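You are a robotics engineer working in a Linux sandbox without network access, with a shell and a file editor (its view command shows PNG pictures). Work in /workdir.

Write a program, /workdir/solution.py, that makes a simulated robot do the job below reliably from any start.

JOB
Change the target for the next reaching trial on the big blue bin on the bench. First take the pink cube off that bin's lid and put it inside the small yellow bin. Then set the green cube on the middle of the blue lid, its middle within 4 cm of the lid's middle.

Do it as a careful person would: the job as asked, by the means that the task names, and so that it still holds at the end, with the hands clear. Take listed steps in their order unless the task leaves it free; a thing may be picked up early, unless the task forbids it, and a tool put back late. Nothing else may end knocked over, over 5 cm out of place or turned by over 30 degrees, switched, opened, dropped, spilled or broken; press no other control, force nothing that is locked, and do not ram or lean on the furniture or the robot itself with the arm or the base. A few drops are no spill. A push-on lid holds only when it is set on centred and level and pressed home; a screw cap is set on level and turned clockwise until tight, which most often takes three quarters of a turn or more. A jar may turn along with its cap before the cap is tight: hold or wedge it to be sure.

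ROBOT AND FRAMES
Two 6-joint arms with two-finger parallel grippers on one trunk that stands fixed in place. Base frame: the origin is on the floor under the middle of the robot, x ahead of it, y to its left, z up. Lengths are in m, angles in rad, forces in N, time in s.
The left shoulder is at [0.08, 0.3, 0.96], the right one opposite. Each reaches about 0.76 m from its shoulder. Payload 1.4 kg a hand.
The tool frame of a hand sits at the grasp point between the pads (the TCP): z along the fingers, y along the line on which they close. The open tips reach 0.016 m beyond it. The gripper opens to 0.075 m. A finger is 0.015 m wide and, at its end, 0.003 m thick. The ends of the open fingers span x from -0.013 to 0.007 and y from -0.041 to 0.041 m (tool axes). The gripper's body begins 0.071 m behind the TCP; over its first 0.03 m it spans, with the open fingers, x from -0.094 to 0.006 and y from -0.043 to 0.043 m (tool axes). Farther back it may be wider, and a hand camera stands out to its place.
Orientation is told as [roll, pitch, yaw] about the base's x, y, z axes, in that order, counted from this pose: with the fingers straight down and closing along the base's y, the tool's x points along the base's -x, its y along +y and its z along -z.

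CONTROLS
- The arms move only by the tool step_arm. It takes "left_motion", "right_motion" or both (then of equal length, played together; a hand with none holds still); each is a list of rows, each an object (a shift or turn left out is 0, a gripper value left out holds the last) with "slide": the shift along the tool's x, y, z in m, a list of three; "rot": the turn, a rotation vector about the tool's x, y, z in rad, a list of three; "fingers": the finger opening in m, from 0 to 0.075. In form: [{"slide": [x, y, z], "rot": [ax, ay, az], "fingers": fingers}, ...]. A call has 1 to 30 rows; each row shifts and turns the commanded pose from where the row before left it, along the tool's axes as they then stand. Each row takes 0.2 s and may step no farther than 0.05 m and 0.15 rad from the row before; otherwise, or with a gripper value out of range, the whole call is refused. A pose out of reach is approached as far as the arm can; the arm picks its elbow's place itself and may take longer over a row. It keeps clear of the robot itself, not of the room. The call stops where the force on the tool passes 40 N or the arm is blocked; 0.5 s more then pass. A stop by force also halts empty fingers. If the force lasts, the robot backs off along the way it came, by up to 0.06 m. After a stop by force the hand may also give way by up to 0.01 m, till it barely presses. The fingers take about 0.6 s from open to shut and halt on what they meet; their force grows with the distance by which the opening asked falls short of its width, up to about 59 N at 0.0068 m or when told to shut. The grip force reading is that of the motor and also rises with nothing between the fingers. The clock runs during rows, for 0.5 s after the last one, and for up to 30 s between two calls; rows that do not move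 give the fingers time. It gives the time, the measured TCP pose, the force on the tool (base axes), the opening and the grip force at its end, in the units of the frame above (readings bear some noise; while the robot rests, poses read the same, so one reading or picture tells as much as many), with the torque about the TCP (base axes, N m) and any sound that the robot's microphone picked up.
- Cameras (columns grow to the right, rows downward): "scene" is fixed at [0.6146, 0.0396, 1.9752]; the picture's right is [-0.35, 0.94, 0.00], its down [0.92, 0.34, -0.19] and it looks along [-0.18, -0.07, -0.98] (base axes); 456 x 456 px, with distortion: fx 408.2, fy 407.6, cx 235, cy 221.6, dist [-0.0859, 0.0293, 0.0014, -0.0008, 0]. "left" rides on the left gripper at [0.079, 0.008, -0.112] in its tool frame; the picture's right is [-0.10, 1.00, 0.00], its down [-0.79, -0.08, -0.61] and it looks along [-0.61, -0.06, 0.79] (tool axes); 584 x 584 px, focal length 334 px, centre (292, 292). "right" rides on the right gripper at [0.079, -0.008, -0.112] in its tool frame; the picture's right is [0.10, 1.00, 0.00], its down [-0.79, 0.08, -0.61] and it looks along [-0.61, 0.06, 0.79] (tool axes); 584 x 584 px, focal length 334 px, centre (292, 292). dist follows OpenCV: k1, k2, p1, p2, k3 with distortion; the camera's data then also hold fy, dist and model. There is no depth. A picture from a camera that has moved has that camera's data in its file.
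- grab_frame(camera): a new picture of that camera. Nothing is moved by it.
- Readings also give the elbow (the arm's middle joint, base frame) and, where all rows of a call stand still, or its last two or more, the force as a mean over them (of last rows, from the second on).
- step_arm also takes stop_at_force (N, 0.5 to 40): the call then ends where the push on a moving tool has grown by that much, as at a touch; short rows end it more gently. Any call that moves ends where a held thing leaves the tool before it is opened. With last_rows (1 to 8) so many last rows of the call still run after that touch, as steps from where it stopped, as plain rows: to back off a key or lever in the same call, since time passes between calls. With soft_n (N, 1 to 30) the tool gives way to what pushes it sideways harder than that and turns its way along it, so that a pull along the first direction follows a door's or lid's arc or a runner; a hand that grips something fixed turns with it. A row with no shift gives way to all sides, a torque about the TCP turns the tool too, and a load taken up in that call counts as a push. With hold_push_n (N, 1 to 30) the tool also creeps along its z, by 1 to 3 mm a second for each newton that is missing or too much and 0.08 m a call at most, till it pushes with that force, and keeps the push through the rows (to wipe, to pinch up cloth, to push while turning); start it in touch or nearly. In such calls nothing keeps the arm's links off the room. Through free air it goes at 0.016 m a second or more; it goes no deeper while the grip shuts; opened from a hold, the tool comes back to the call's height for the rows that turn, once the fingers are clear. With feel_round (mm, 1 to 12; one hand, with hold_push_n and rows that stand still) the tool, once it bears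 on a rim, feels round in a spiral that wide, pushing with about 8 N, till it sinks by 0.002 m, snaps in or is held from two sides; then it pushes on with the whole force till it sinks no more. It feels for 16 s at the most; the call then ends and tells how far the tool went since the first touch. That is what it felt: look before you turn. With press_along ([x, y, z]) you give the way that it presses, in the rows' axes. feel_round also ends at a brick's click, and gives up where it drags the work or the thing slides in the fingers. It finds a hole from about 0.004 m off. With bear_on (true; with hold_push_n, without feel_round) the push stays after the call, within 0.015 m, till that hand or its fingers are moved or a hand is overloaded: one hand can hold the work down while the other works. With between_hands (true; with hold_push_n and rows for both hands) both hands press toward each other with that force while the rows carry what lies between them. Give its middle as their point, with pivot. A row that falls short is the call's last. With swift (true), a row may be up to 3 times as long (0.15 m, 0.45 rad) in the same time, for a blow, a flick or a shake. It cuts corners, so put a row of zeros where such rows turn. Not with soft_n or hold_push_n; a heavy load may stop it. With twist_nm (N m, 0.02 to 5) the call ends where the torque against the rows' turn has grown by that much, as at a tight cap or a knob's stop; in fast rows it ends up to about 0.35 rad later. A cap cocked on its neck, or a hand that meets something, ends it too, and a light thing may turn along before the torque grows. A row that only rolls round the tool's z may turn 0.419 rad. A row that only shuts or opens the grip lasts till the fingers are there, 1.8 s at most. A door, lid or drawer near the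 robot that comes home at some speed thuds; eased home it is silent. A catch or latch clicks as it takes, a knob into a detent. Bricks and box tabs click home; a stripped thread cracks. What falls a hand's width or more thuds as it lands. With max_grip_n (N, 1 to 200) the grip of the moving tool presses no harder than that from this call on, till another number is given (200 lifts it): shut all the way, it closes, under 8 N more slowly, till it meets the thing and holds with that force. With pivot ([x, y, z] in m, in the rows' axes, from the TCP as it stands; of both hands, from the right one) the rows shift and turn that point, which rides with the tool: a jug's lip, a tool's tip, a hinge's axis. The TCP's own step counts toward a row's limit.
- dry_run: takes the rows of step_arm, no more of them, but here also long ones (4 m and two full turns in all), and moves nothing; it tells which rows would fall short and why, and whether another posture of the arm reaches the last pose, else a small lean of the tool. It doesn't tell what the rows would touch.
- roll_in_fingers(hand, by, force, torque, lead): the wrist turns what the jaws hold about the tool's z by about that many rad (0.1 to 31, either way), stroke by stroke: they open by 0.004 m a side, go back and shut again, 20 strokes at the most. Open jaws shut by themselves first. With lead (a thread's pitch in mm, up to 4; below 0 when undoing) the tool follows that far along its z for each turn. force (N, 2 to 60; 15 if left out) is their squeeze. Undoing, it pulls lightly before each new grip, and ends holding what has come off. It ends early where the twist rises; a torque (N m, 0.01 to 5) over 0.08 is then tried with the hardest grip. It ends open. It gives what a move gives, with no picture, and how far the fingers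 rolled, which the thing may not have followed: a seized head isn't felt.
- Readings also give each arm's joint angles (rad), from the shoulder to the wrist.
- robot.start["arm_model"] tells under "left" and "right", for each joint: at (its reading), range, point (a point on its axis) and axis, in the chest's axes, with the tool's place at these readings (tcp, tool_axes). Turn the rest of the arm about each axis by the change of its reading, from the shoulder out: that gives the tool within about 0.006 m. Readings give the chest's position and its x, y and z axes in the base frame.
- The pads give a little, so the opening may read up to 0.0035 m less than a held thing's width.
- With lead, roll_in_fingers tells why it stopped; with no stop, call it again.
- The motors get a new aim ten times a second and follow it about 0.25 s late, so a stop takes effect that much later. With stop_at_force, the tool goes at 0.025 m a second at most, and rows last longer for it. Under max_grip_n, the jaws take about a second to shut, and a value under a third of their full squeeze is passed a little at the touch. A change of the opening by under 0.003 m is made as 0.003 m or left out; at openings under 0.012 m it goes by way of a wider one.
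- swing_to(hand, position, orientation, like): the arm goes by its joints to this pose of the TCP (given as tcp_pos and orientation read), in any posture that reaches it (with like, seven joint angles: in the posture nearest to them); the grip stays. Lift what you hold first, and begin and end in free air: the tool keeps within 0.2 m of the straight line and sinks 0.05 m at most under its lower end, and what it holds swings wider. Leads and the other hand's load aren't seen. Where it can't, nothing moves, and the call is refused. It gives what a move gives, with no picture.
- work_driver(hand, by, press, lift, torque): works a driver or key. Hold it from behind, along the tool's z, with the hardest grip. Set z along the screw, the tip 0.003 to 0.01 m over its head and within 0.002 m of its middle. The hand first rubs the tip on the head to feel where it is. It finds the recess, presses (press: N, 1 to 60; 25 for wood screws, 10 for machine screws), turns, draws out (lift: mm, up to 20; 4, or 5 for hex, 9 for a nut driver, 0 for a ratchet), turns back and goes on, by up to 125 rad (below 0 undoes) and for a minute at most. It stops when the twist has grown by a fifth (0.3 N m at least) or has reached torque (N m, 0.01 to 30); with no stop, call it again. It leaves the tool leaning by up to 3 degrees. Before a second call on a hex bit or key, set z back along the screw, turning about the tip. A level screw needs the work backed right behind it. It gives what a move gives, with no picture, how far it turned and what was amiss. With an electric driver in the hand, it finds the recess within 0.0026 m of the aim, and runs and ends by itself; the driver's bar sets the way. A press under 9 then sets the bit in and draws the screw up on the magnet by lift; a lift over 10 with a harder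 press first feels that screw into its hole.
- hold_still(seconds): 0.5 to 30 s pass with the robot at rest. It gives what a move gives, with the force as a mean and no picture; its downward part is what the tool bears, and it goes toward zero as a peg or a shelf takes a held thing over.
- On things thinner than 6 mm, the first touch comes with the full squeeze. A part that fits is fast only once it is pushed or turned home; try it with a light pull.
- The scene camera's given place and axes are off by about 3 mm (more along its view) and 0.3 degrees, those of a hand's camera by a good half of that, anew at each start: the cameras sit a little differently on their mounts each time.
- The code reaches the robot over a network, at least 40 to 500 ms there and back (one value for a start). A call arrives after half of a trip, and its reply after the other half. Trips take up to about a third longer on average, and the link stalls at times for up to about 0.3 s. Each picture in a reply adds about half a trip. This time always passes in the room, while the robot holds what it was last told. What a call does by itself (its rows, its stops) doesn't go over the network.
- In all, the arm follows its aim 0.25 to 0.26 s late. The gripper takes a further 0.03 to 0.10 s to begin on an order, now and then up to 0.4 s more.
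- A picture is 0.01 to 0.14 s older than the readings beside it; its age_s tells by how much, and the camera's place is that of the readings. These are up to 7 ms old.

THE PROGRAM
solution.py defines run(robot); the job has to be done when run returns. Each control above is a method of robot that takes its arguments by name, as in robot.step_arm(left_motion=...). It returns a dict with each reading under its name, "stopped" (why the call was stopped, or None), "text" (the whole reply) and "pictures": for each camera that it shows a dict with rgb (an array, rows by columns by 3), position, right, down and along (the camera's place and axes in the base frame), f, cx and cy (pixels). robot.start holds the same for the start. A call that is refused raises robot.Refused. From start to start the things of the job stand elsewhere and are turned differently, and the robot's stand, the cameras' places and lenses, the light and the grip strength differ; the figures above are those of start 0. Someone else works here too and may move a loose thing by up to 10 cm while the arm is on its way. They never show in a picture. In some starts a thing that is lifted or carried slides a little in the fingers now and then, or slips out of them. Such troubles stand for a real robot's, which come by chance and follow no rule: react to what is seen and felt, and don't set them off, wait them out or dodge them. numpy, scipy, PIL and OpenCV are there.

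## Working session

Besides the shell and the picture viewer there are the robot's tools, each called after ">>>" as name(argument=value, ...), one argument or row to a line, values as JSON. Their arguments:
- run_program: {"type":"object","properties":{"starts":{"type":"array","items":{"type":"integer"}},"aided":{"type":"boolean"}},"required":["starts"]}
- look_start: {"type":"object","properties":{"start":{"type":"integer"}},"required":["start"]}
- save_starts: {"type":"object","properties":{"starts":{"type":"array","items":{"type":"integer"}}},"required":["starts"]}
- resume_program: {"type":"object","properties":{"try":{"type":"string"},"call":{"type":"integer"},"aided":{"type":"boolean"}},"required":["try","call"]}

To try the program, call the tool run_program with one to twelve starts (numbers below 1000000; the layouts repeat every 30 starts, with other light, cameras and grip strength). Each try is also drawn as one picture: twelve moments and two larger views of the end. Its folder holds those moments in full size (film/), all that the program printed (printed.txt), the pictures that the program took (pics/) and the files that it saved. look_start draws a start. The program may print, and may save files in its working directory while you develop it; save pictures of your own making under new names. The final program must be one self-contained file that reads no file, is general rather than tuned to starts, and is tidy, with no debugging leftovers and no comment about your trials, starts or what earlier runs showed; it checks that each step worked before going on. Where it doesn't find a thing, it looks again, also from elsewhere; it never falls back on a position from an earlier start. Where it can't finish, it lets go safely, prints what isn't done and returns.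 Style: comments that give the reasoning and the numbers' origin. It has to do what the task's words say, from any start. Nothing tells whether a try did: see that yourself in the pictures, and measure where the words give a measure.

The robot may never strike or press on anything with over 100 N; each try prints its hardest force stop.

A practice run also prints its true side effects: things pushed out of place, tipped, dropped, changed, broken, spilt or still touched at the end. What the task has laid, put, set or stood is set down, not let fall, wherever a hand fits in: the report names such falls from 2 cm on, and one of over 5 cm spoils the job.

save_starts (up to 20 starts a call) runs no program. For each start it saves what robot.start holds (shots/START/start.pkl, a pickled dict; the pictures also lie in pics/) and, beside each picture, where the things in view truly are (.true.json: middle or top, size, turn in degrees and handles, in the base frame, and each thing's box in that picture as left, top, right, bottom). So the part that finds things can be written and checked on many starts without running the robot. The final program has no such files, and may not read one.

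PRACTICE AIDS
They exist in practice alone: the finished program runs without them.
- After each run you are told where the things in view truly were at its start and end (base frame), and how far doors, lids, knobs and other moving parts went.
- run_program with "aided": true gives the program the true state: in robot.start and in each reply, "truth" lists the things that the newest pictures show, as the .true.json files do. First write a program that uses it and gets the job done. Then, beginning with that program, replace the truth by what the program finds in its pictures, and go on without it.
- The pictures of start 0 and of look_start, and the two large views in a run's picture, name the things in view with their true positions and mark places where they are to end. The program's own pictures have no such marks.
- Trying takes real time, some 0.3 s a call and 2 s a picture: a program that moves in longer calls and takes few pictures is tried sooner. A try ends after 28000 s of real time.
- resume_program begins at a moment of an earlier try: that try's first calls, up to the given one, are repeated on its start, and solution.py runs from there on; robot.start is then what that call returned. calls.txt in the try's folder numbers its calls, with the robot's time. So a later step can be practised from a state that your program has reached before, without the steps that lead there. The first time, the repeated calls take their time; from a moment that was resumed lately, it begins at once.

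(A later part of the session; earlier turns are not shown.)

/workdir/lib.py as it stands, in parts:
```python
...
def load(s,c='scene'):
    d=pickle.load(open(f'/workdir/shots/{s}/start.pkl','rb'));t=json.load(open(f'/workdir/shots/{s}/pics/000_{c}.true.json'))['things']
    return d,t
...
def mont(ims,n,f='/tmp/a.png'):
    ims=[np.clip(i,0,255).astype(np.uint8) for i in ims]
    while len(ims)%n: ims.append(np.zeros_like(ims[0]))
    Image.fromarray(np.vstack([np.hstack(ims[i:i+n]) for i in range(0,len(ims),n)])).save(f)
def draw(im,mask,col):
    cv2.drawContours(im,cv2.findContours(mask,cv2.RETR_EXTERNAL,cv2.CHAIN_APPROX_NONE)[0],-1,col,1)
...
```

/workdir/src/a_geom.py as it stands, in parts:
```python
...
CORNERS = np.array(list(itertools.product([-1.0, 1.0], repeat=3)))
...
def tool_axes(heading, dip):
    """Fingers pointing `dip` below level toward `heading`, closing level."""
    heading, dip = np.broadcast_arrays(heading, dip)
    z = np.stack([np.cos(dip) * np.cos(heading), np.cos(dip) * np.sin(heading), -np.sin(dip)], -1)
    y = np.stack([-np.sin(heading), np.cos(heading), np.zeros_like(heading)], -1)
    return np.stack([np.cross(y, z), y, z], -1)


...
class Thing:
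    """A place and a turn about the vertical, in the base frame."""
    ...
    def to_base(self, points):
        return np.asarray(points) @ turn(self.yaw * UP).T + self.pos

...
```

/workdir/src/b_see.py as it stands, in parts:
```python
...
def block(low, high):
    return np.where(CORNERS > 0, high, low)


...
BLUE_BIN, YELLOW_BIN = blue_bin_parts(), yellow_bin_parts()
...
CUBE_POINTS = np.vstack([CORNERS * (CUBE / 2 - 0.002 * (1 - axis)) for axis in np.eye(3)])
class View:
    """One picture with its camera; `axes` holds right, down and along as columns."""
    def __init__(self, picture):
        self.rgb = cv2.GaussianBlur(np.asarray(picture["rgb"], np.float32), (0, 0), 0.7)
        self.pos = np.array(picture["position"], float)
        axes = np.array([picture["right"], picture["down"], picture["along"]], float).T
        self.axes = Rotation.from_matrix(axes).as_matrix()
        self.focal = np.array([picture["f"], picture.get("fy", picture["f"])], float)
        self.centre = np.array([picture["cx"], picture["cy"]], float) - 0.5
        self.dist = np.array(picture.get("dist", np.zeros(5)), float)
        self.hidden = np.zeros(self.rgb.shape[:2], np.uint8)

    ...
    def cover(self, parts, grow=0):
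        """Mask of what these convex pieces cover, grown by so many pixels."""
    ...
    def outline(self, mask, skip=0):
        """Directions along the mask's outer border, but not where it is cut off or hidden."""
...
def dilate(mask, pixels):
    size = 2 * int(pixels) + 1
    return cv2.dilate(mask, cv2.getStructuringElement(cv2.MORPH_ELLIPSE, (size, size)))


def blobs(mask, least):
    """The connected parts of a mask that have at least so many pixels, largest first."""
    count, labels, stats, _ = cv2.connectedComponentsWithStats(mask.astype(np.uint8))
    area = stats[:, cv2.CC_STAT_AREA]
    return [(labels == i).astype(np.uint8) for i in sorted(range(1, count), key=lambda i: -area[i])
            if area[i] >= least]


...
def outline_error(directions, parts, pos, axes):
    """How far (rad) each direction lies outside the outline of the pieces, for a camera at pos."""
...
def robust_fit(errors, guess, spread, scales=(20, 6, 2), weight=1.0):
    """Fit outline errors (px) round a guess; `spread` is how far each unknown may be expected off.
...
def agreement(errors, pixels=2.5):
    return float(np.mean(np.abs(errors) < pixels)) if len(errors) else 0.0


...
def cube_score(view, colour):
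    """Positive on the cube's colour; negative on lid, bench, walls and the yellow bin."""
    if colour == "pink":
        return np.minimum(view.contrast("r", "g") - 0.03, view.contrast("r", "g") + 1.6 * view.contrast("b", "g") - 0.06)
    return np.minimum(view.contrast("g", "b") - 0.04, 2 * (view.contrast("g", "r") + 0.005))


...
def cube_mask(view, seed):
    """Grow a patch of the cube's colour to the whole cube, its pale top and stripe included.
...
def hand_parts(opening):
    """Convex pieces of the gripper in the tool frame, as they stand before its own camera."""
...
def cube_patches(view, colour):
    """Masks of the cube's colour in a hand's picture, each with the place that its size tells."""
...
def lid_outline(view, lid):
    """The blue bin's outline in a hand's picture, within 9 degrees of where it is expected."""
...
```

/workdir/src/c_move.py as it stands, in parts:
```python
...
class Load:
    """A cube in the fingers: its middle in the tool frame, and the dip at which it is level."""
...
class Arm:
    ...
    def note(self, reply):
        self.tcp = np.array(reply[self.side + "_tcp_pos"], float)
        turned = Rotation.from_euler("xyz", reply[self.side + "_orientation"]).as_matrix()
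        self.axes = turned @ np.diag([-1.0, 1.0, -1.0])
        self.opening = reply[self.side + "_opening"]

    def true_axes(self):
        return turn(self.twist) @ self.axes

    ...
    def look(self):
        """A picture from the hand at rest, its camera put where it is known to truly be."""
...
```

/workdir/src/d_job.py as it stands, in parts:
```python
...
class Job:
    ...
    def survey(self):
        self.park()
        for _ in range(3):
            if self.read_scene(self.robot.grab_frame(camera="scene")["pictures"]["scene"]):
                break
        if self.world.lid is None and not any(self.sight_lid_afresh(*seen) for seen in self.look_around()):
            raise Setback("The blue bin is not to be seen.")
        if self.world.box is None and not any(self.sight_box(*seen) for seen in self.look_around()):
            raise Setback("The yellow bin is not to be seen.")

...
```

```bash
cd /workdir && cat >> lib.py <<'EOF'
class FakeRobot:
    def __init__(s,start): s.start=start
_S0={}
def replay(run,i):
    """(job, arm, view) as they stood when picture i of a run was taken"""
    key=run
    if key not in _S0: _S0[key]=pickle.load(open(f'/workdir/runs/{run}/log.pkl','rb'))
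    e=_S0[key][i];s=int(run.split('start')[1])
    d=pickle.load(open(f'/workdir/shots/{s if s<90 else s%30}/start.pkl','rb'))
    rb=FakeRobot(d);job=Job(rb);w=pickle.loads(e['world'])
    for k,v in w.items():
        if k in('lid','box'): v=v and Thing(**v)
        if k=='cubes': v={c:Thing(**x) for c,x in v.items()}
        setattr(job.world,k,v)
    arm=job.arms[e['cam']=='right'];arm.note(e['reading']);arm.twist,arm.shift=e['twist'],e['shift']
    arm.mount=arm.axes.T@(np.array(e['pic']['position'])-arm.tcp)
    arm.load=e['load'] and Load(**e['load'])
    rb.grab_frame=lambda camera:{'pictures':{camera:e['pic']}}
    return job,arm,e
def dots(im,view,dirs,col):
    for p in dirs*view.focal+view.centre: cv2.circle(im,(int(round(p[0])),int(round(p[1]))),1,col,-1)
EOF
cat > t30.py <<'EOF'
from lib import *
ims=[]
for run,i in [('009_start15',8),('009_start15',11),('009_start20',3),('009_start20',11),('009_start25',6),('009_start25',9)]:
    job,arm,e=replay(run,i);v=arm.look();im=e['pic']['rgb'].copy()
    for m,mid in cube_patches(v,'pink'): draw(im,m,(255,255,0)); v.hidden|=dilate(m,5)
    dots(im,v,lid_outline(v,job.world.lid),(255,0,0))
    draw(im,v.cover([job.world.lid.to_base(p) for p in BLUE_BIN]),(0,255,0))
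    ims.append(im[::-1,::-1])
mont(ims,3)
EOF
python t30.py
```

```text
(no output)
```

View /tmp/a.png

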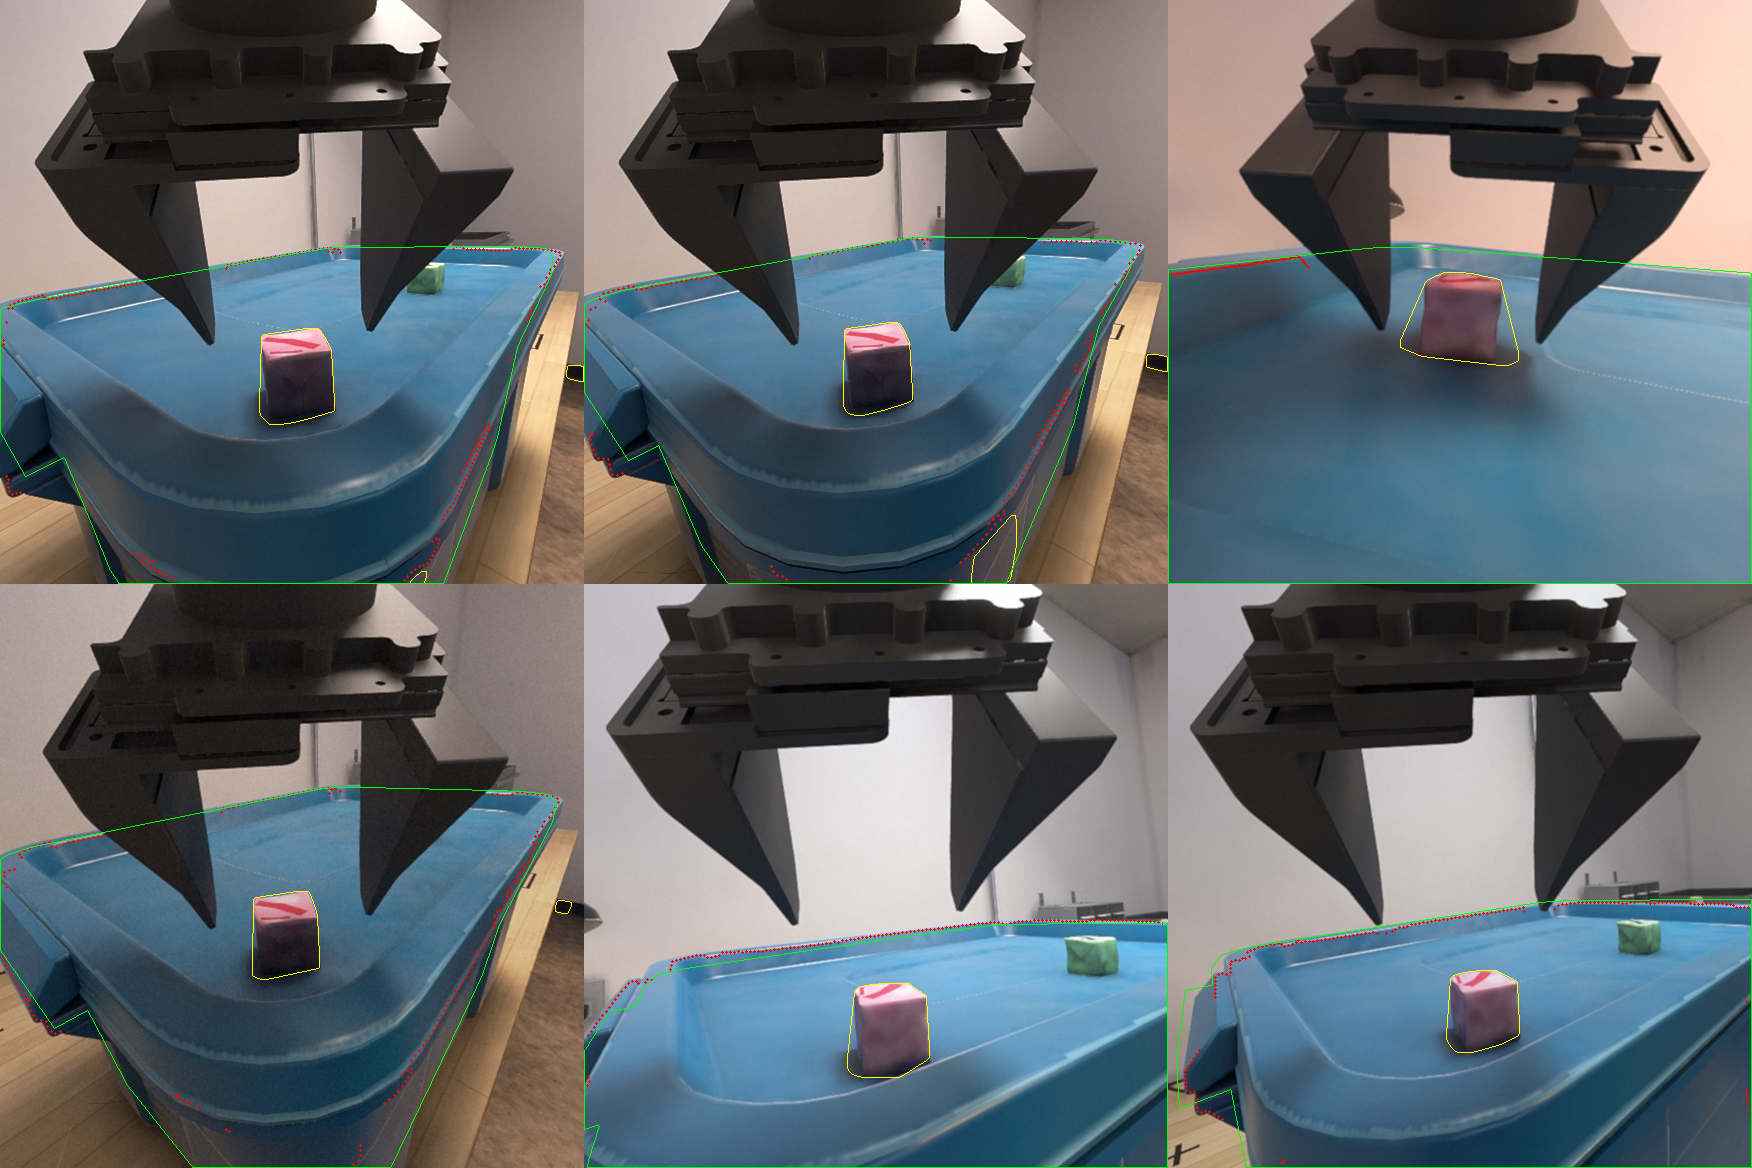

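```bash
cd /workdir && cat > t31.py <<'EOF'
from lib import *
ims=[]
for run in sorted(glob.glob('runs/009_*')):
    run=run[5:];L=pickle.load(open(f'runs/{run}/log.pkl','rb'))
    for i,e in enumerate(L):
        if not e.get('load'): continue
        job,arm,e=replay(run,i);v=View(e['pic']);ld=arm.load
        v.hidden=v.cover([p@arm.axes.T+arm.tcp for p in hand_parts(arm.opening)],3)
        near=v.cover([(ld.offset+CORNERS*.03)@arm.axes.T+arm.tcp])
        im=e['pic']['rgb'].copy()
        for seed in blobs((cube_score(v,ld.colour)>0)&near,300)[:1]:
            m=cube_mask(v,seed);d=v.outline(m)
            pts=lambda x:(CUBE_POINTS@tool_axes(0,x[3])+x[:3])@arm.axes.T+arm.tcp
            er=lambda x:outline_error(d,[pts(x)],v.pos,v.axes)*v.focal[0]+.5
            x=robust_fit(er,np.r_[ld.offset,ld.dip],np.r_[.012,.002,.012,.12],(25,10,3),np.sqrt(50/max(50,len(d))))
            print(run,i,ld.colour,ld.offset*1e3,'->',x[:3]*1e3,'%.0f'%np.degrees(x[3]-ld.dip),'%.2f/%d op %.1f'%(agreement(er(x),4),len(d),arm.opening*1e3))
            draw(im,v.cover([pts(x)]),(0,255,0));dots(im,v,d,(255,255,0))
        im=im[::-1,::-1][250:450,192:392].copy();cv2.putText(im,run[9:]+' %d'%i,(3,12),0,.4,(255,255,255));ims.append(im)
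mont(ims,8)
EOF
python t31.py
```

```text
009_start0 4 pink [ 0.8 -0.   7.6] -> [ 10.6   0.  -15.5] 10 0.66/187 op 30.7
009_start0 9 pink [ 3.8 -0.   8.2] -> [10.3 -1.  -6.2] -2 1.00/113 op 30.7
009_start0 10 pink [ 3.8 -0.   8.2] -> [ 9.6 -0.8 -5. ] -2 1.00/110 op 30.7
009_start0 15 green [1.5 0.  9.8] -> [ 0.1 -1.1 10.7] 1 1.00/181 op 30.7
009_start11 4 pink [-0.5 -0.  12.6] -> [-11.5  -0.5  24.9] -2 1.00/146 op 32.0
009_start11 5 pink [-0.5 -0.  12.6] -> [-11.8  -0.5  25.5] -2 1.00/146 op 32.0
009_start11 9 green [-0.2 -0.  10.3] -> [-3.9 -2.4 10.5] 0 1.00/162 op 30.6
009_start15 4 pink [-1.8 -0.  14.9] -> [  7.    4.  -15.8] -2 0.86/107 op 30.8
009_start15 15 pink [-1.7 -0.   9. ] -> [ 11.   -0.7 -24.5] 7 0.64/157 op 30.6
009_start15 16 pink [-1.7 -0.   9. ] -> [-5.4  1.   8.1] 1 0.88/154 op 30.6
009_start15 20 green [ 3.9 -0.   7.9] -> [-0.5 -1.   9.3] 2 1.00/175 op 30.6
009_start2 4 pink [-2. -0. 10.] -> [-0.2 -0.6  6.3] 2 0.97/176 op 30.6
009_start2 10 pink [ 4.3 -0.   8.3] -> [12.  -0.5 19.1] 3 1.00/129 op 30.1
009_start2 11 pink [ 4.3 -0.   8.3] -> [13.4 -0.6 23.4] 3 1.00/136 op 30.1
009_start2 12 pink [ 4.3 -0.   8.3] -> [14.3 -0.4 20.8] 2 1.00/138 op 30.1
009_start2 13 pink [ 4.3 -0.   8.3] -> [17.5 -1.  13.1] -10 0.95/136 op 30.2
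009_start2 29 pink [3.2 0.  9.3] -> [ 4.1 -0.8  9.2] 1 1.00/101 op 30.8
009_start20 8 pink [-4.1  0.   9.5] -> [ 15.3   1.1 -31.7] 11 0.73/164 op 30.6
009_start20 19 pink [-2.5  0.   8.3] -> [  5.5  -0.5 -10.2] 8 0.80/170 op 30.6
009_start20 20 pink [-2.5  0.   8.3] -> [-2.6  0.3  8.4] 1 1.00/170 op 30.6
009_start20 25 green [-4.2  0.   4. ] -> [-4.3 -1.   9.1] 1 1.00/159 op 30.6
009_start25 4 pink [-2.3 -0.  16.3] -> [ 0.9 -0.3  6.3] 11 0.73/184 op 30.8
009_start3 4 pink [-3.7  0.  15.4] -> [ 1.5  0.8 14.8] -1 1.00/195 op 30.7
009_start3 10 pink [-2.3 -0.   8.2] -> [ 2.8 -2.1 -6.3] 9 0.76/178 op 30.7
009_start3 11 pink [-2.3 -0.   8.2] -> [ 1.6 -2.1 -3.3] 4 0.98/179 op 30.7
009_start3 16 green [ 3.1 -0.  10.9] -> [ 4.8 -0.5  3.2] 12 0.77/190 op 30.7
009_start4 4 pink [-2.5  0.   9.7] -> [3.2 1.4 0.9] 9 0.69/181 op 30.4
009_start4 5 pink [-2.5  0.   9.7] -> [3.2 1.  2.3] 6 0.79/186 op 30.4
009_start4 10 green [-1.2 -0.  11.4] -> [-5.5  0.4 10. ] 1 1.00/154 op 30.4
```

View /tmp/a.png

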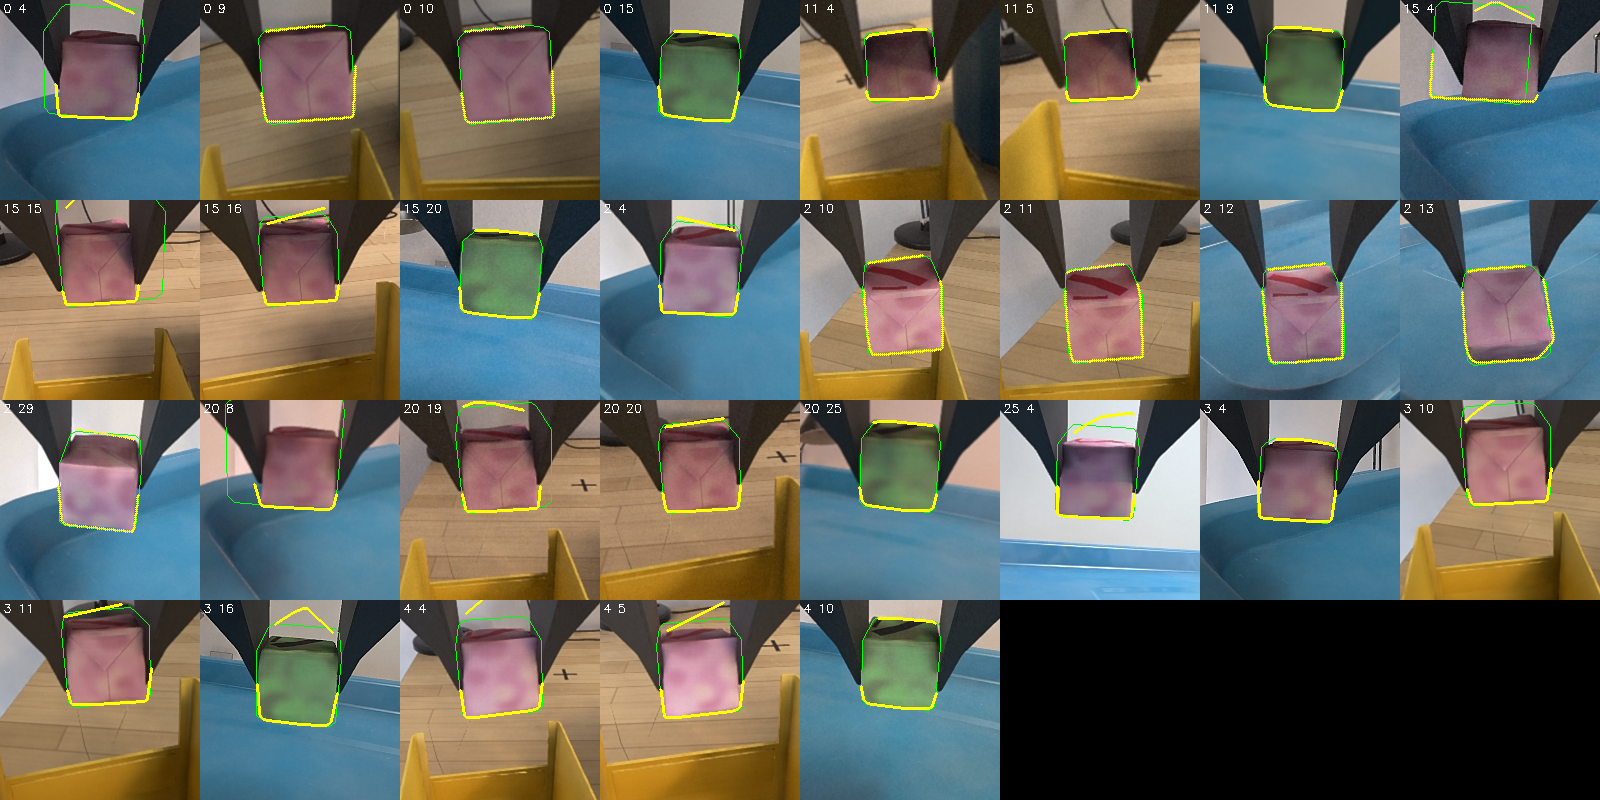

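```bash
cd /workdir && cut -c1-170 runs/009_start11/trace.txt | sed -n 5,36p; echo; cut -c1-170 runs/009_start0/trace.txt | grep -A26 "CHOOSE pink left"; cat > t32.py <<'EOF'
from lib import *
ims=[]
for run,i in [('009_start11',1),('009_start11',2),('009_start11',3),('009_start0',6),('009_start0',7),('009_start0',8)]:
    job,arm,e=replay(run,i);v=arm.look();im=e['pic']['rgb'].copy()
    for m,mid in cube_patches(v,'pink'): draw(im,m,(255,255,0)); v.hidden|=dilate(m,5)
    im=im[::-1,::-1][230:490,162:422];ims.append(cv2.resize(im,None,fx=1.2,fy=1.2))
mont(ims,6)
EOF
python t32.py
```

```text
   8.5 #3 scene True ([612.0, -145.0], -179) ([541.0, 294.0], -17)
   8.5 #3 located pink [ 549.4   27.8 1053.5] vs truth [-0.6  7.8 -0.5] yaw 1
   8.5 #3 CHOOSE pink left cost 4.1 [538 29 1062 h-5 d44] relay None
  12.8 #4 left fingers 0.066 -> 65.9 0.2
  19.3 #5 left go [503 32 1122 h-5 d38] err [0.1 2.  2.7] [ 0.3 -0.3] F [-4.5  4.2 -5. ] op 65.9 sl 20
  19.3 #6 PIC 1 left
  19.3 #6    fit 0.90/178 0.84/126 [ 3.5  1.3 -0.1] [ -0.3   0.7 -10.1]
  19.3 #6    learn [ 3.5  1.3 -0.1] [ -0.3   0.7 -10.1] => [ 3.5  1.3 -0.1] [ -0.3   0.7 -10.1]
  19.3 #6    cube pink True [ 547.6   16.8 1054. ] -213 in tool [ 17.6 -16.7  73.8] vs truth [-2.4 -3.2  0. ] yaw -33
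  19.3 #6    learn [0. 0. 0.] [ 1.4  8.8 -0. ] => [ 3.5  1.3 -0.1] [  1.2   9.5 -10.1]
  22.7 #7 left go [513 51 1121 h-35 d42] err [-0.2 -1.2  2.3] [ 0.2 -0.4] F [ 5.1 -3.7  5.5] op 65.9 sl 21
  22.7 #8 PIC 2 left
  22.7 #8    fit 0.91/173 0.87/133 [-0.6 -1.4 -0.2] [ 0.1 -0.3 -6.2]
  22.7 #8    learn [-0.6 -1.4 -0.2] [ 0.1 -0.3 -6.2] => [ 2.9 -0.1 -0.3] [  1.2   9.2 -16.3]
  22.7 #8    cube pink True [ 545.1   33.5 1053.9] -254 in tool [25.9  5.2 68. ] vs truth [-4.9 13.5 -0.1] yaw 16
  26.9 #9 left go [531 87 1112 h-75 d28] err [-2.4 -1.4  4.1] [ 0.3 -0.3] F [-0.9 -0.8 -0.3] op 65.9 sl 15
  26.9 #10 PIC 3 left
  26.9 #10    fit 0.94/159 0.98/131 [-1.6  0.5 -0. ] [-0.4 -0.   4.7]
  26.9 #10    learn [-1.6  0.5 -0. ] [-0.4 -0.   4.7] => [ 1.2  0.4 -0.3] [  0.8   9.2 -11.6]
  26.9 #10    cube pink True [ 547.    39.  1054.1] -263 in tool [37.8  6.6 74.2] vs truth [-3.  19.   0.1] yaw 7
  29.7 #11 left go [540 66 1089 h-75 d29] err [-2.3  1.2  5.4] [-0.1 -0.4] F [-1.3  1.8  0. ] op 65.9 sl 18
  32.3 #12 left go [544 49 1058 h-75 d32] err [0.3 0.7 2.1] [-0.  -0.3] F [-1.3  0.2  0.2] op 65.9 sl 21
  35.8 #13 left fingers 0.0 -> 32.0 10.1
  38.3 #14 left go [535 83 1119 h-75 d26] err [ 1.  -0.4 -4.2] [0.2 0.7] F [-2.3  0.2 -2. ] op 32.0 sl 14
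  38.3 #14 PICKED pink [-0.5 -0.  12.6]
  44.1 #15 left go [528 155 1115 h-56 d26] [520 230 1115 h-36 d38] [512 303 1030 h-17 d60] err [-1.6 -1.6  3. ] [-0.6 -0.7] F [-3.2 -0.6 -2.8] op 32.0 sl 43
  44.1 #16 PIC 4 left
  44.1 #16    fit 1.00/154 [-0.7  1.6 -0.1] [-0.4 -0.1  6.2]
  44.1 #16    learn [-0.7  1.6 -0.1] [-0.4 -0.1  6.2] => [ 0.5  2.  -0.5] [ 0.5  9.1 -5.4]
  44.1 #16    box True [549.4 296.4  -0. ] -15 7
  49.2 #17 left go [578 291 967 h-1 d56] [601 287 943 h5 d54] err [-3.4  1.4  3.4] [-0.2  0.1] F [-4.4 -0.1 -0.6] op 32.0 sl 59
  49.2 #18 PIC 5 left

  52.5 #21 CHOOSE pink left cost 1.1 [485 -33 1061 h-50 d48] relay None
  57.3 #22 left fingers 0.066 -> 65.9 0.1
  65.5 #24 left go [415 107 1121 h-30 d46] [463 -7 1121 h-50 d42] err [-0.9  3.8  2.9] [ 0.7 -0.3] F [-3.7  3.1 -3.8] op 65.9 sl 24
  65.5 #25 PIC 6 left
  65.5 #25    fit 0.86/165 0.90/113 [ 0.2 -3.4 -0.2] [-0.3 -0.5  9.9]
  65.5 #25    learn [ 0.2 -3.4 -0.2] [-0.3 -0.5  9.9] => [ 0.2 -3.4 -0.2] [-0.3 -0.5  9.9]
  65.5 #25    cube pink True [ 501.9  -43.2 1053.1] 51 in tool [26.5  0.2 95.3] vs truth [14.9 -8.2 -0.9] yaw 11
  65.5 #25    learn [0. 0. 0.] [-11.3   5.5   0. ] => [ 0.2 -3.4 -0.2] [-11.5   5.    9.9]
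  68.0 #26 left go [453 -6 1114 h-40 d44] err [0.2 2.2 3.2] [-0.2 -0.7] F [0.1 0.7 0.1] op 65.9 sl 17
  68.0 #27 PIC 7 left
  68.0 #27    fit 0.89/182 1.00/131 [-0.2 -0.3 -0.1] [ 0.7 -1.7 -3.7]
  68.0 #27    learn [-0.2 -0.3 -0.1] [ 0.7 -1.7 -3.7] => [ 0.  -3.8 -0.2] [-10.8   3.3   6.2]
  68.0 #27    cube pink True [ 483.4  -28.9 1053.7] 40 in tool [17.8  1.3 68.3] vs truth [-3.6  6.1 -0.3] yaw -0
  71.1 #28 left go [460 -7 1125 h-44 d41] [462 -8 1129 h-45 d40] err [-1.3 -0.4  0.1] [0.4 0.3] F [-0.4 -0.3  0.8] op 65.9 sl 14
  71.1 #29 PIC 8 left
  71.1 #29    fit 0.84/171 1.00/135 [-0.  -0.2  0.1] [ 0.4 -0.7 -0.3]
  71.1 #29    learn [-0.  -0.2  0.1] [ 0.4 -0.7 -0.3] => [-0.  -4.  -0.1] [-10.4   2.6   5.9]
  71.1 #29    cube pink True [ 487.8  -30.8 1053.5] 40 in tool [35.2  2.8 74.7] vs truth [ 0.8  4.2 -0.5] yaw -0
  74.0 #30 left go [469 -12 1087 h-45 d44] err [-2.1 -0.1  4.7] [ 0.  -0.5] F [-1.6  1.   0.1] op 65.9 sl 19
  76.3 #31 left go [485 -28 1060 h-45 d44] err [-2.6  2.6 -0.4] [-0.   0.6] F [-5.4  3.5 -2.9] op 65.9 sl 19
  77.8 #32 left go [485 -28 1060 h-45 d44] err [ 1.1 -0.4  1.4] [-0.  -0.3] F [-1.   0.6 -0.9] op 65.9 sl 19
  81.5 #33 left fingers 0.0 -> 30.7 16.6
  84.0 #34 left go [453 4 1114 h-45 d44] err [  2.5  -1.1 -10.5] [0.2 1. ] F [-5.3  1.7 -6.8] op 30.7 sl 17
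  84.0 #34 PICKED pink [ 3.8 -0.   8.2]
  89.0 #35 left go [432 21 1129 h-45 d45] [446 74 1129 h-37 d49] [518 228 1030 h-12 d60] err [-2.6 -2.3  3.9] [-0.7 -0.3] F [-6.6  0.4 -3.4] op 30.7 sl 26
  89.0 #36 PIC 9 left
  89.0 #36    fit 1.00/153 [-0.2 -0.4 -0. ] [ 0.2 -0.2 -0.7]
```

View /tmp/a.png

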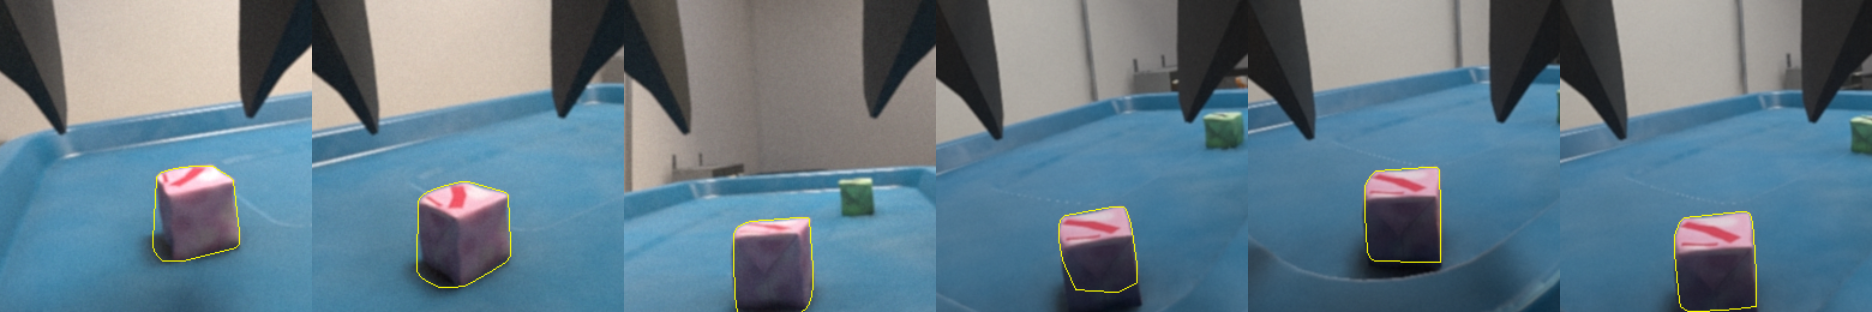

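```bash
cd /workdir && cat > t33.py <<'EOF'
from lib import *
ims=[]
for run in sorted(glob.glob('runs/00[89]_*')):
    run=run[5:]
    try: L=pickle.load(open(f'runs/{run}/log.pkl','rb'))
    except Exception: continue
    for i,e in enumerate(L):
        if not e.get('load'): continue
        job,arm,e=replay(run,i);v=View(e['pic']);ld=arm.load
        v.hidden=v.cover([p@arm.axes.T+arm.tcp for p in hand_parts(arm.opening)+[block([-.094,-.02,-.071],[.0,.02,.012])]],3)
        near=v.cover([(ld.offset+CORNERS*.03)@arm.axes.T+arm.tcp])
        im=e['pic']['rgb'].copy()
        for seed in blobs((cube_score(v,ld.colour)>0)&near&(v.hidden==0),300)[:1]:
            m=cube_mask(v,seed);d=v.outline(m)
            pts=lambda x:(CUBE_POINTS@tool_axes(0,x[3])+x[:3])@arm.axes.T+arm.tcp
            er=lambda x:outline_error(d,[pts(x)],v.pos,v.axes)*v.focal[0]+.5
            x=robust_fit(er,np.r_[ld.offset,ld.dip],np.r_[.012,.002,.012,.12],(25,10,3),np.sqrt(50/max(50,len(d))))
            p=arm.tcp+arm.true_axes()@x[:3]
            c=min([np.array(t['centre']) for t in e['truth'] if t['name']=='cube'],key=lambda c:np.linalg.norm(c-p))
            print(run[2:],i,arm.side[0],ld.colour[0],ld.offset*1e3,'->',x[:3]*1e3,'%.2f/%d'%(agreement(er(x),4),len(d)),'true shift',(c-p)*1e3,'learnt',arm.shift*1e3)
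            draw(im,v.cover([pts(x)]),(0,255,0));dots(im,v,d,(255,255,0))
        im=im[::-1,::-1][250:450,192:392].copy();cv2.putText(im,run[9:]+' %d'%i,(3,12),0,.4,(255,255,255));ims.append(im)
mont(ims,9)
EOF
python t33.py
```

```text
8_start1 12 r p [-1.6 -0.  15.8] -> [-7.   0.3 12.7] 1.00/87 true shift [-4.9  0.1  2. ] learnt [-1.8  1.4 -1.8]
8_start1 22 r p [-3.8  0.   5.7] -> [-7.4 -0.1 10.5] 1.00/90 true shift [-3.5 -1.3  0.9] learnt [-2.9 -0.2  2.6]
8_start1 32 l p [2.  0.  7.1] -> [-3.9  1.9  9.5] 1.00/98 true shift [-0.1 -2.1 -8.5] learnt [  2.1   1.8 -15.7]
8_start1 35 l p [2.  0.  7.1] -> [-3.8  2.   9.9] 1.00/101 true shift [-10.2  -4.2 -14.3] learnt [ 2.2  1.7 -7.8]
8_start1 37 l p [2.  0.  7.1] -> [-2.3  2.7  7.9] 1.00/106 true shift [  0.9  -2.3 -13.5] learnt [  2.    1.7 -12.2]
8_start1 38 l p [2.  0.  7.1] -> [-3.7  2.3 10.4] 1.00/102 true shift [ -1.4  -4.  -11.8] learnt [  2.    1.6 -10.8]
8_start1 55 r g [-4. -0.  6.] -> [-7.3  0.5 11.2] 1.00/83 true shift [-11.1  -3.7   3. ] learnt [-3.9 -6.2  0.4]
8_start1 59 r g [-4. -0.  6.] -> [-7.8  0.3 11.6] 1.00/80 true shift [-11.4  -3.7   2.7] learnt [-3.9 -6.2  3.4]
8_start4 4 l p [-3.4  0.  12.4] -> [-3.   1.6  8.6] 1.00/106 true shift [ 2.7 -2.1 -1.4] learnt [ 1.6  0.5 -2.3]
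8_start4 5 l p [-3.4  0.  12.4] -> [-3.5  0.8 10.9] 1.00/108 true shift [ 0.9  0.4 -0.4] learnt [ 1.8  0.5 -1.1]
8_start4 6 l p [-3.4  0.  12.4] -> [-2.3  1.   8.8] 1.00/108 true shift [ 2.5 -2.2 -0.3] learnt [ 1.8  0.5 -1.1]
8_start4 7 l p [-3.4  0.  12.4] -> [-3.7  1.1 11. ] 1.00/107 true shift [ 1.5 -1.6  0.2] learnt [ 1.5  0.5 -1.1]
8_start4 8 l p [-3.4  0.  12.4] -> [-1.4  1.   7.6] 1.00/110 true shift [ 3.3 -3.2 -1.7] learnt [ 1.5  0.5 -1.1]
8_start4 9 l p [-3.4  0.  12.4] -> [-3.1  1.3  9.7] 1.00/108 true shift [ 2.2 -1.7 -0.9] learnt [ 1.5  0.5 -2.1]
8_start4 10 l p [-3.4  0.  12.4] -> [-4.2  1.4 11.3] 1.00/104 true shift [-0.1  0.7  0.5] learnt [ 1.7  0.5 -1.3]
8_start4 11 l p [-3.4  0.  12.4] -> [-4.2  1.3 10.8] 1.00/105 true shift [ 0.5 -0.8  0.2] learnt [ 1.5  0.5 -0.4]
8_start4 12 l p [-3.4  0.  12.4] -> [-3.7  0.7 10.5] 1.00/107 true shift [ 1.1 -0.8 -1.2] learnt [ 1.5  0.5 -0.4]
8_start4 13 l p [-3.4  0.  12.4] -> [-2.1  1.2  8.3] 1.00/108 true shift [ 4.1 -3.  -2.9] learnt [1.7 0.6 1.7]
8_start4 14 l p [-3.4  0.  12.4] -> [-3.7  0.6 10.3] 1.00/106 true shift [ 0.6 -3.6 -0.8] learnt [ 1.9  0.4 11.5]
8_start4 15 l p [-3.4  0.  12.4] -> [-3.2  0.9  9. ] 1.00/106 true shift [ 0.6 -4.7 -1. ] learnt [1.6 0.3 8.6]
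8_start4 16 l p [-3.4  0.  12.4] -> [-3.8  0.6 10.5] 1.00/107 true shift [ 1.5 -0.9 -1.6] learnt [1.2 0.4 8.6]
8_start4 30 l p [ 5.4 -0.   7.3] -> [3.9 1.4 7.1] 1.00/140 true shift [ 2.9 -1.8 -1.4] learnt [ 1.1 -4.1 -3.7]
8_start4 31 l p [ 5.4 -0.   7.3] -> [3.3 1.  8.5] 1.00/140 true shift [ 2.4 -0.9 -2. ] learnt [ 1.3 -4.1  0.5]
8_start4 32 l p [ 5.4 -0.   7.3] -> [4.2 0.9 6. ] 1.00/140 true shift [ 3.5 -2.1 -2.6] learnt [ 1.3 -4.1  0.5]
8_start4 33 l p [ 5.4 -0.   7.3] -> [3.8 1.2 7.4] 1.00/140 true shift [ 2.9 -2.2 -1.6] learnt [ 1.1 -4.1 -1.1]
8_start4 34 l p [ 5.4 -0.   7.3] -> [4.1 0.8 6.6] 1.00/140 true shift [ 2.9 -2.3 -2.3] learnt [ 1.1 -4.1 -1.1]
8_start4 35 l p [ 5.4 -0.   7.3] -> [3.7 1.  7.7] 1.00/140 true shift [ 2.3 -2.  -1.2] learnt [ 1.1 -4.1 -1.9]
8_start4 36 l p [ 5.4 -0.   7.3] -> [4.3 0.4 6.3] 1.00/141 true shift [ 3.2 -1.9 -1.7] learnt [ 1.1 -4.1 -1.9]
8_start4 37 l p [ 5.4 -0.   7.3] -> [3.7 1.  7.7] 1.00/141 true shift [ 3.1 -2.2 -1.4] learnt [ 1.1 -4.1 -2.9]
8_start4 38 l p [ 5.4 -0.   7.3] -> [4.5 0.7 6.3] 1.00/141 true shift [ 3.1 -1.8 -2.4] learnt [ 1.1 -4.1 -2.9]
8_start4 39 l p [ 5.4 -0.   7.3] -> [4.2 1.  6.6] 1.00/139 true shift [ 3.1 -0.1 -2.4] learnt [ 1.1 -4.1 -4. ]
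8_start4 48 r g [-0.7 -0.  11.2] -> [-2.2  0.1 14.3] 1.00/119 true shift [ 1.5 -0.8 -8.7] learnt [ -3.9  -3.1 -10. ]
8_start4 49 r g [-0.7 -0.  11.2] -> [-2.1  0.5 14.3] 1.00/119 true shift [ 1.3 -2.6 -8.3] learnt [-4.  -3.  -8.9]
9_start0 4 r p [ 0.8 -0.   7.6] -> [ 0.8 -0.9  8.4] 1.00/126 true shift [ 0.  -2.4 -7.7] learnt [ 9.8 -3.5 -9.7]
9_start0 9 l p [ 3.8 -0.   8.2] -> [ 9.  -0.8 -3.3] 1.00/158 true shift [-0.1 -3.2  4.7] learnt [-10.4   2.6   5.9]
9_start0 10 l p [ 3.8 -0.   8.2] -> [ 8.9 -0.8 -3.7] 1.00/157 true shift [-0.3 -0.6  4.4] learnt [-10.2   2.4   5.3]
9_start0 15 r g [1.5 0.  9.8] -> [-0.1 -1.1 11.6] 1.00/122 true shift [-0.7 -2.9 -5.9] learnt [ 4.8 -1.5 -7.5]
9_start11 4 l p [-0.5 -0.  12.6] -> [-8.8 -0.  18.4] 0.98/87 true shift [ 0.4 -5.1 -9.3] learnt [  0.8   9.2 -11.6]
9_start11 5 l p [-0.5 -0.  12.6] -> [-8.5 -0.2 17.7] 1.00/87 true shift [  2.5  -0.4 -11. ] learnt [ 0.5  9.1 -5.4]
9_start11 9 r g [-0.2 -0.  10.3] -> [-5.  -2.5 12.9] 1.00/103 true shift [-3.9 -0.5 -4.6] learnt [ 2.1  3.7 -7.2]
9_start15 4 r p [-1.8 -0.  14.9] -> [-6.8 -0.9  8.9] 1.00/88 true shift [-6.9 -5.3 -3.2] learnt [-4.7  2.2 -4.7]
9_start15 15 l p [-1.7 -0.   9. ] -> [-7.6  1.3 13. ] 0.96/102 true shift [ 1.4 -1.6 -2.9] learnt [-3.6  5.5 -7.3]
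9_start15 16 l p [-1.7 -0.   9. ] -> [-8.   1.2 13.4] 0.94/103 true shift [ 0.8 -1.9 -3.4] learnt [-3.6  5.5 -1.2]
9_start15 20 r g [ 3.9 -0.   7.9] -> [-0.6 -1.1 10.1] 1.00/117 true shift [-11.3  -2.3  -1.9] learnt [-10.1   3.4  -3.8]
9_start2 4 r p [-2. -0. 10.] -> [-2.3 -0.5 11.1] 1.00/116 true shift [  1.   -7.6 -13.3] learnt [  2.9  -6.1 -14.2]
9_start2 10 l p [ 4.3 -0.   8.3] -> [11.3 -0.6 22. ] 1.00/100 true shift [-1.3  0.1 -6.4] learnt [ -7.6  11.5 -11.9]
9_start2 11 l p [ 4.3 -0.   8.3] -> [13.1 -0.7 25.5] 1.00/106 true shift [ 0.8  1.3 -8.2] learnt [-7.6 10.9 -5.3]
9_start2 12 l p [ 4.3 -0.   8.3] -> [12.8 -0.6 25.7] 1.00/107 true shift [ -0.3   9.5 -11.2] learnt [-7.5 10.8 -4.5]
9_start2 13 l p [ 4.3 -0.   8.3] -> [16.4 -1.1 13.5] 0.95/105 true shift [ -2.    7.4 -13.9] learnt [-7.2 10.4 -7.6]
9_start2 29 r p [3.2 0.  9.3] -> [ 3.3 -0.7 11.2] 1.00/143 true shift [  0.6  -4.1 -13.6] learnt [  0.   -8.8 -18. ]
9_start20 8 r p [-4.1  0.   9.5] -> [-4.8 -0.8 11.8] 0.98/104 true shift [-4.2  1.2 -3.9] learnt [ 1.4 -5.2 -4.4]
9_start20 19 l p [-2.5  0.   8.3] -> [-4.5  0.5 12.1] 1.00/109 true shift [ 0.9 -1.7 -2.4] learnt [-3.5 -6.3 -6.1]
9_start20 20 l p [-2.5  0.   8.3] -> [-5.2  0.4 13.7] 1.00/108 true shift [-0.9 -0.6 -1.7] learnt [-3.6 -6.5 -0.1]
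9_start20 25 r g [-4.2  0.   4. ] -> [-5.3 -1.  11.4] 1.00/98 true shift [-7.2  0.3 -1.2] learnt [-4.6 -4.9 -3.3]
9_start25 4 r p [-2.3 -0.  16.3] -> [-2.6  0.3 17.6] 1.00/122 true shift [ 3.4 -5.6 -7.4] learnt [  7.2  -4.6 -11.6]
9_start3 4 r p [-3.7  0.  15.4] -> [-0.2  0.9 18.3] 1.00/136 true shift [-1.2  1.1 -4.4] learnt [-0.8  1.4 -4.2]
9_start3 10 l p [-2.3 -0.   8.2] -> [-1.2 -2.4  3.9] 1.00/116 true shift [0.4 2.6 3. ] learnt [-1.5  0.1  4.9]
9_start3 11 l p [-2.3 -0.   8.2] -> [-1.7 -2.3  4.4] 1.00/124 true shift [-0.   3.9  3.6] learnt [-1.8  0.   4.8]
9_start3 16 r g [ 3.1 -0.  10.9] -> [ 2.  -0.  12.7] 1.00/132 true shift [-2.3 -1.2 -1.4] learnt [-1.9  0.5 -2.1]
9_start4 4 l p [-2.5  0.   9.7] -> [-0.9  1.3 11.9] 1.00/121 true shift [ 1.5 -2.1 -0.2] learnt [ 0.3 -1.3 -2.2]
9_start4 5 l p [-2.5  0.   9.7] -> [-0.2  0.9 10.8] 1.00/123 true shift [ 2.7 -1.4 -0.9] learnt [ 0.  -1.4  0.8]
9_start4 10 r g [-1.2 -0.  11.4] -> [-6.7  0.5 12.6] 1.00/95 true shift [-1.6  1.  -6.5] learnt [-5.  -1.7 -8.9]
```

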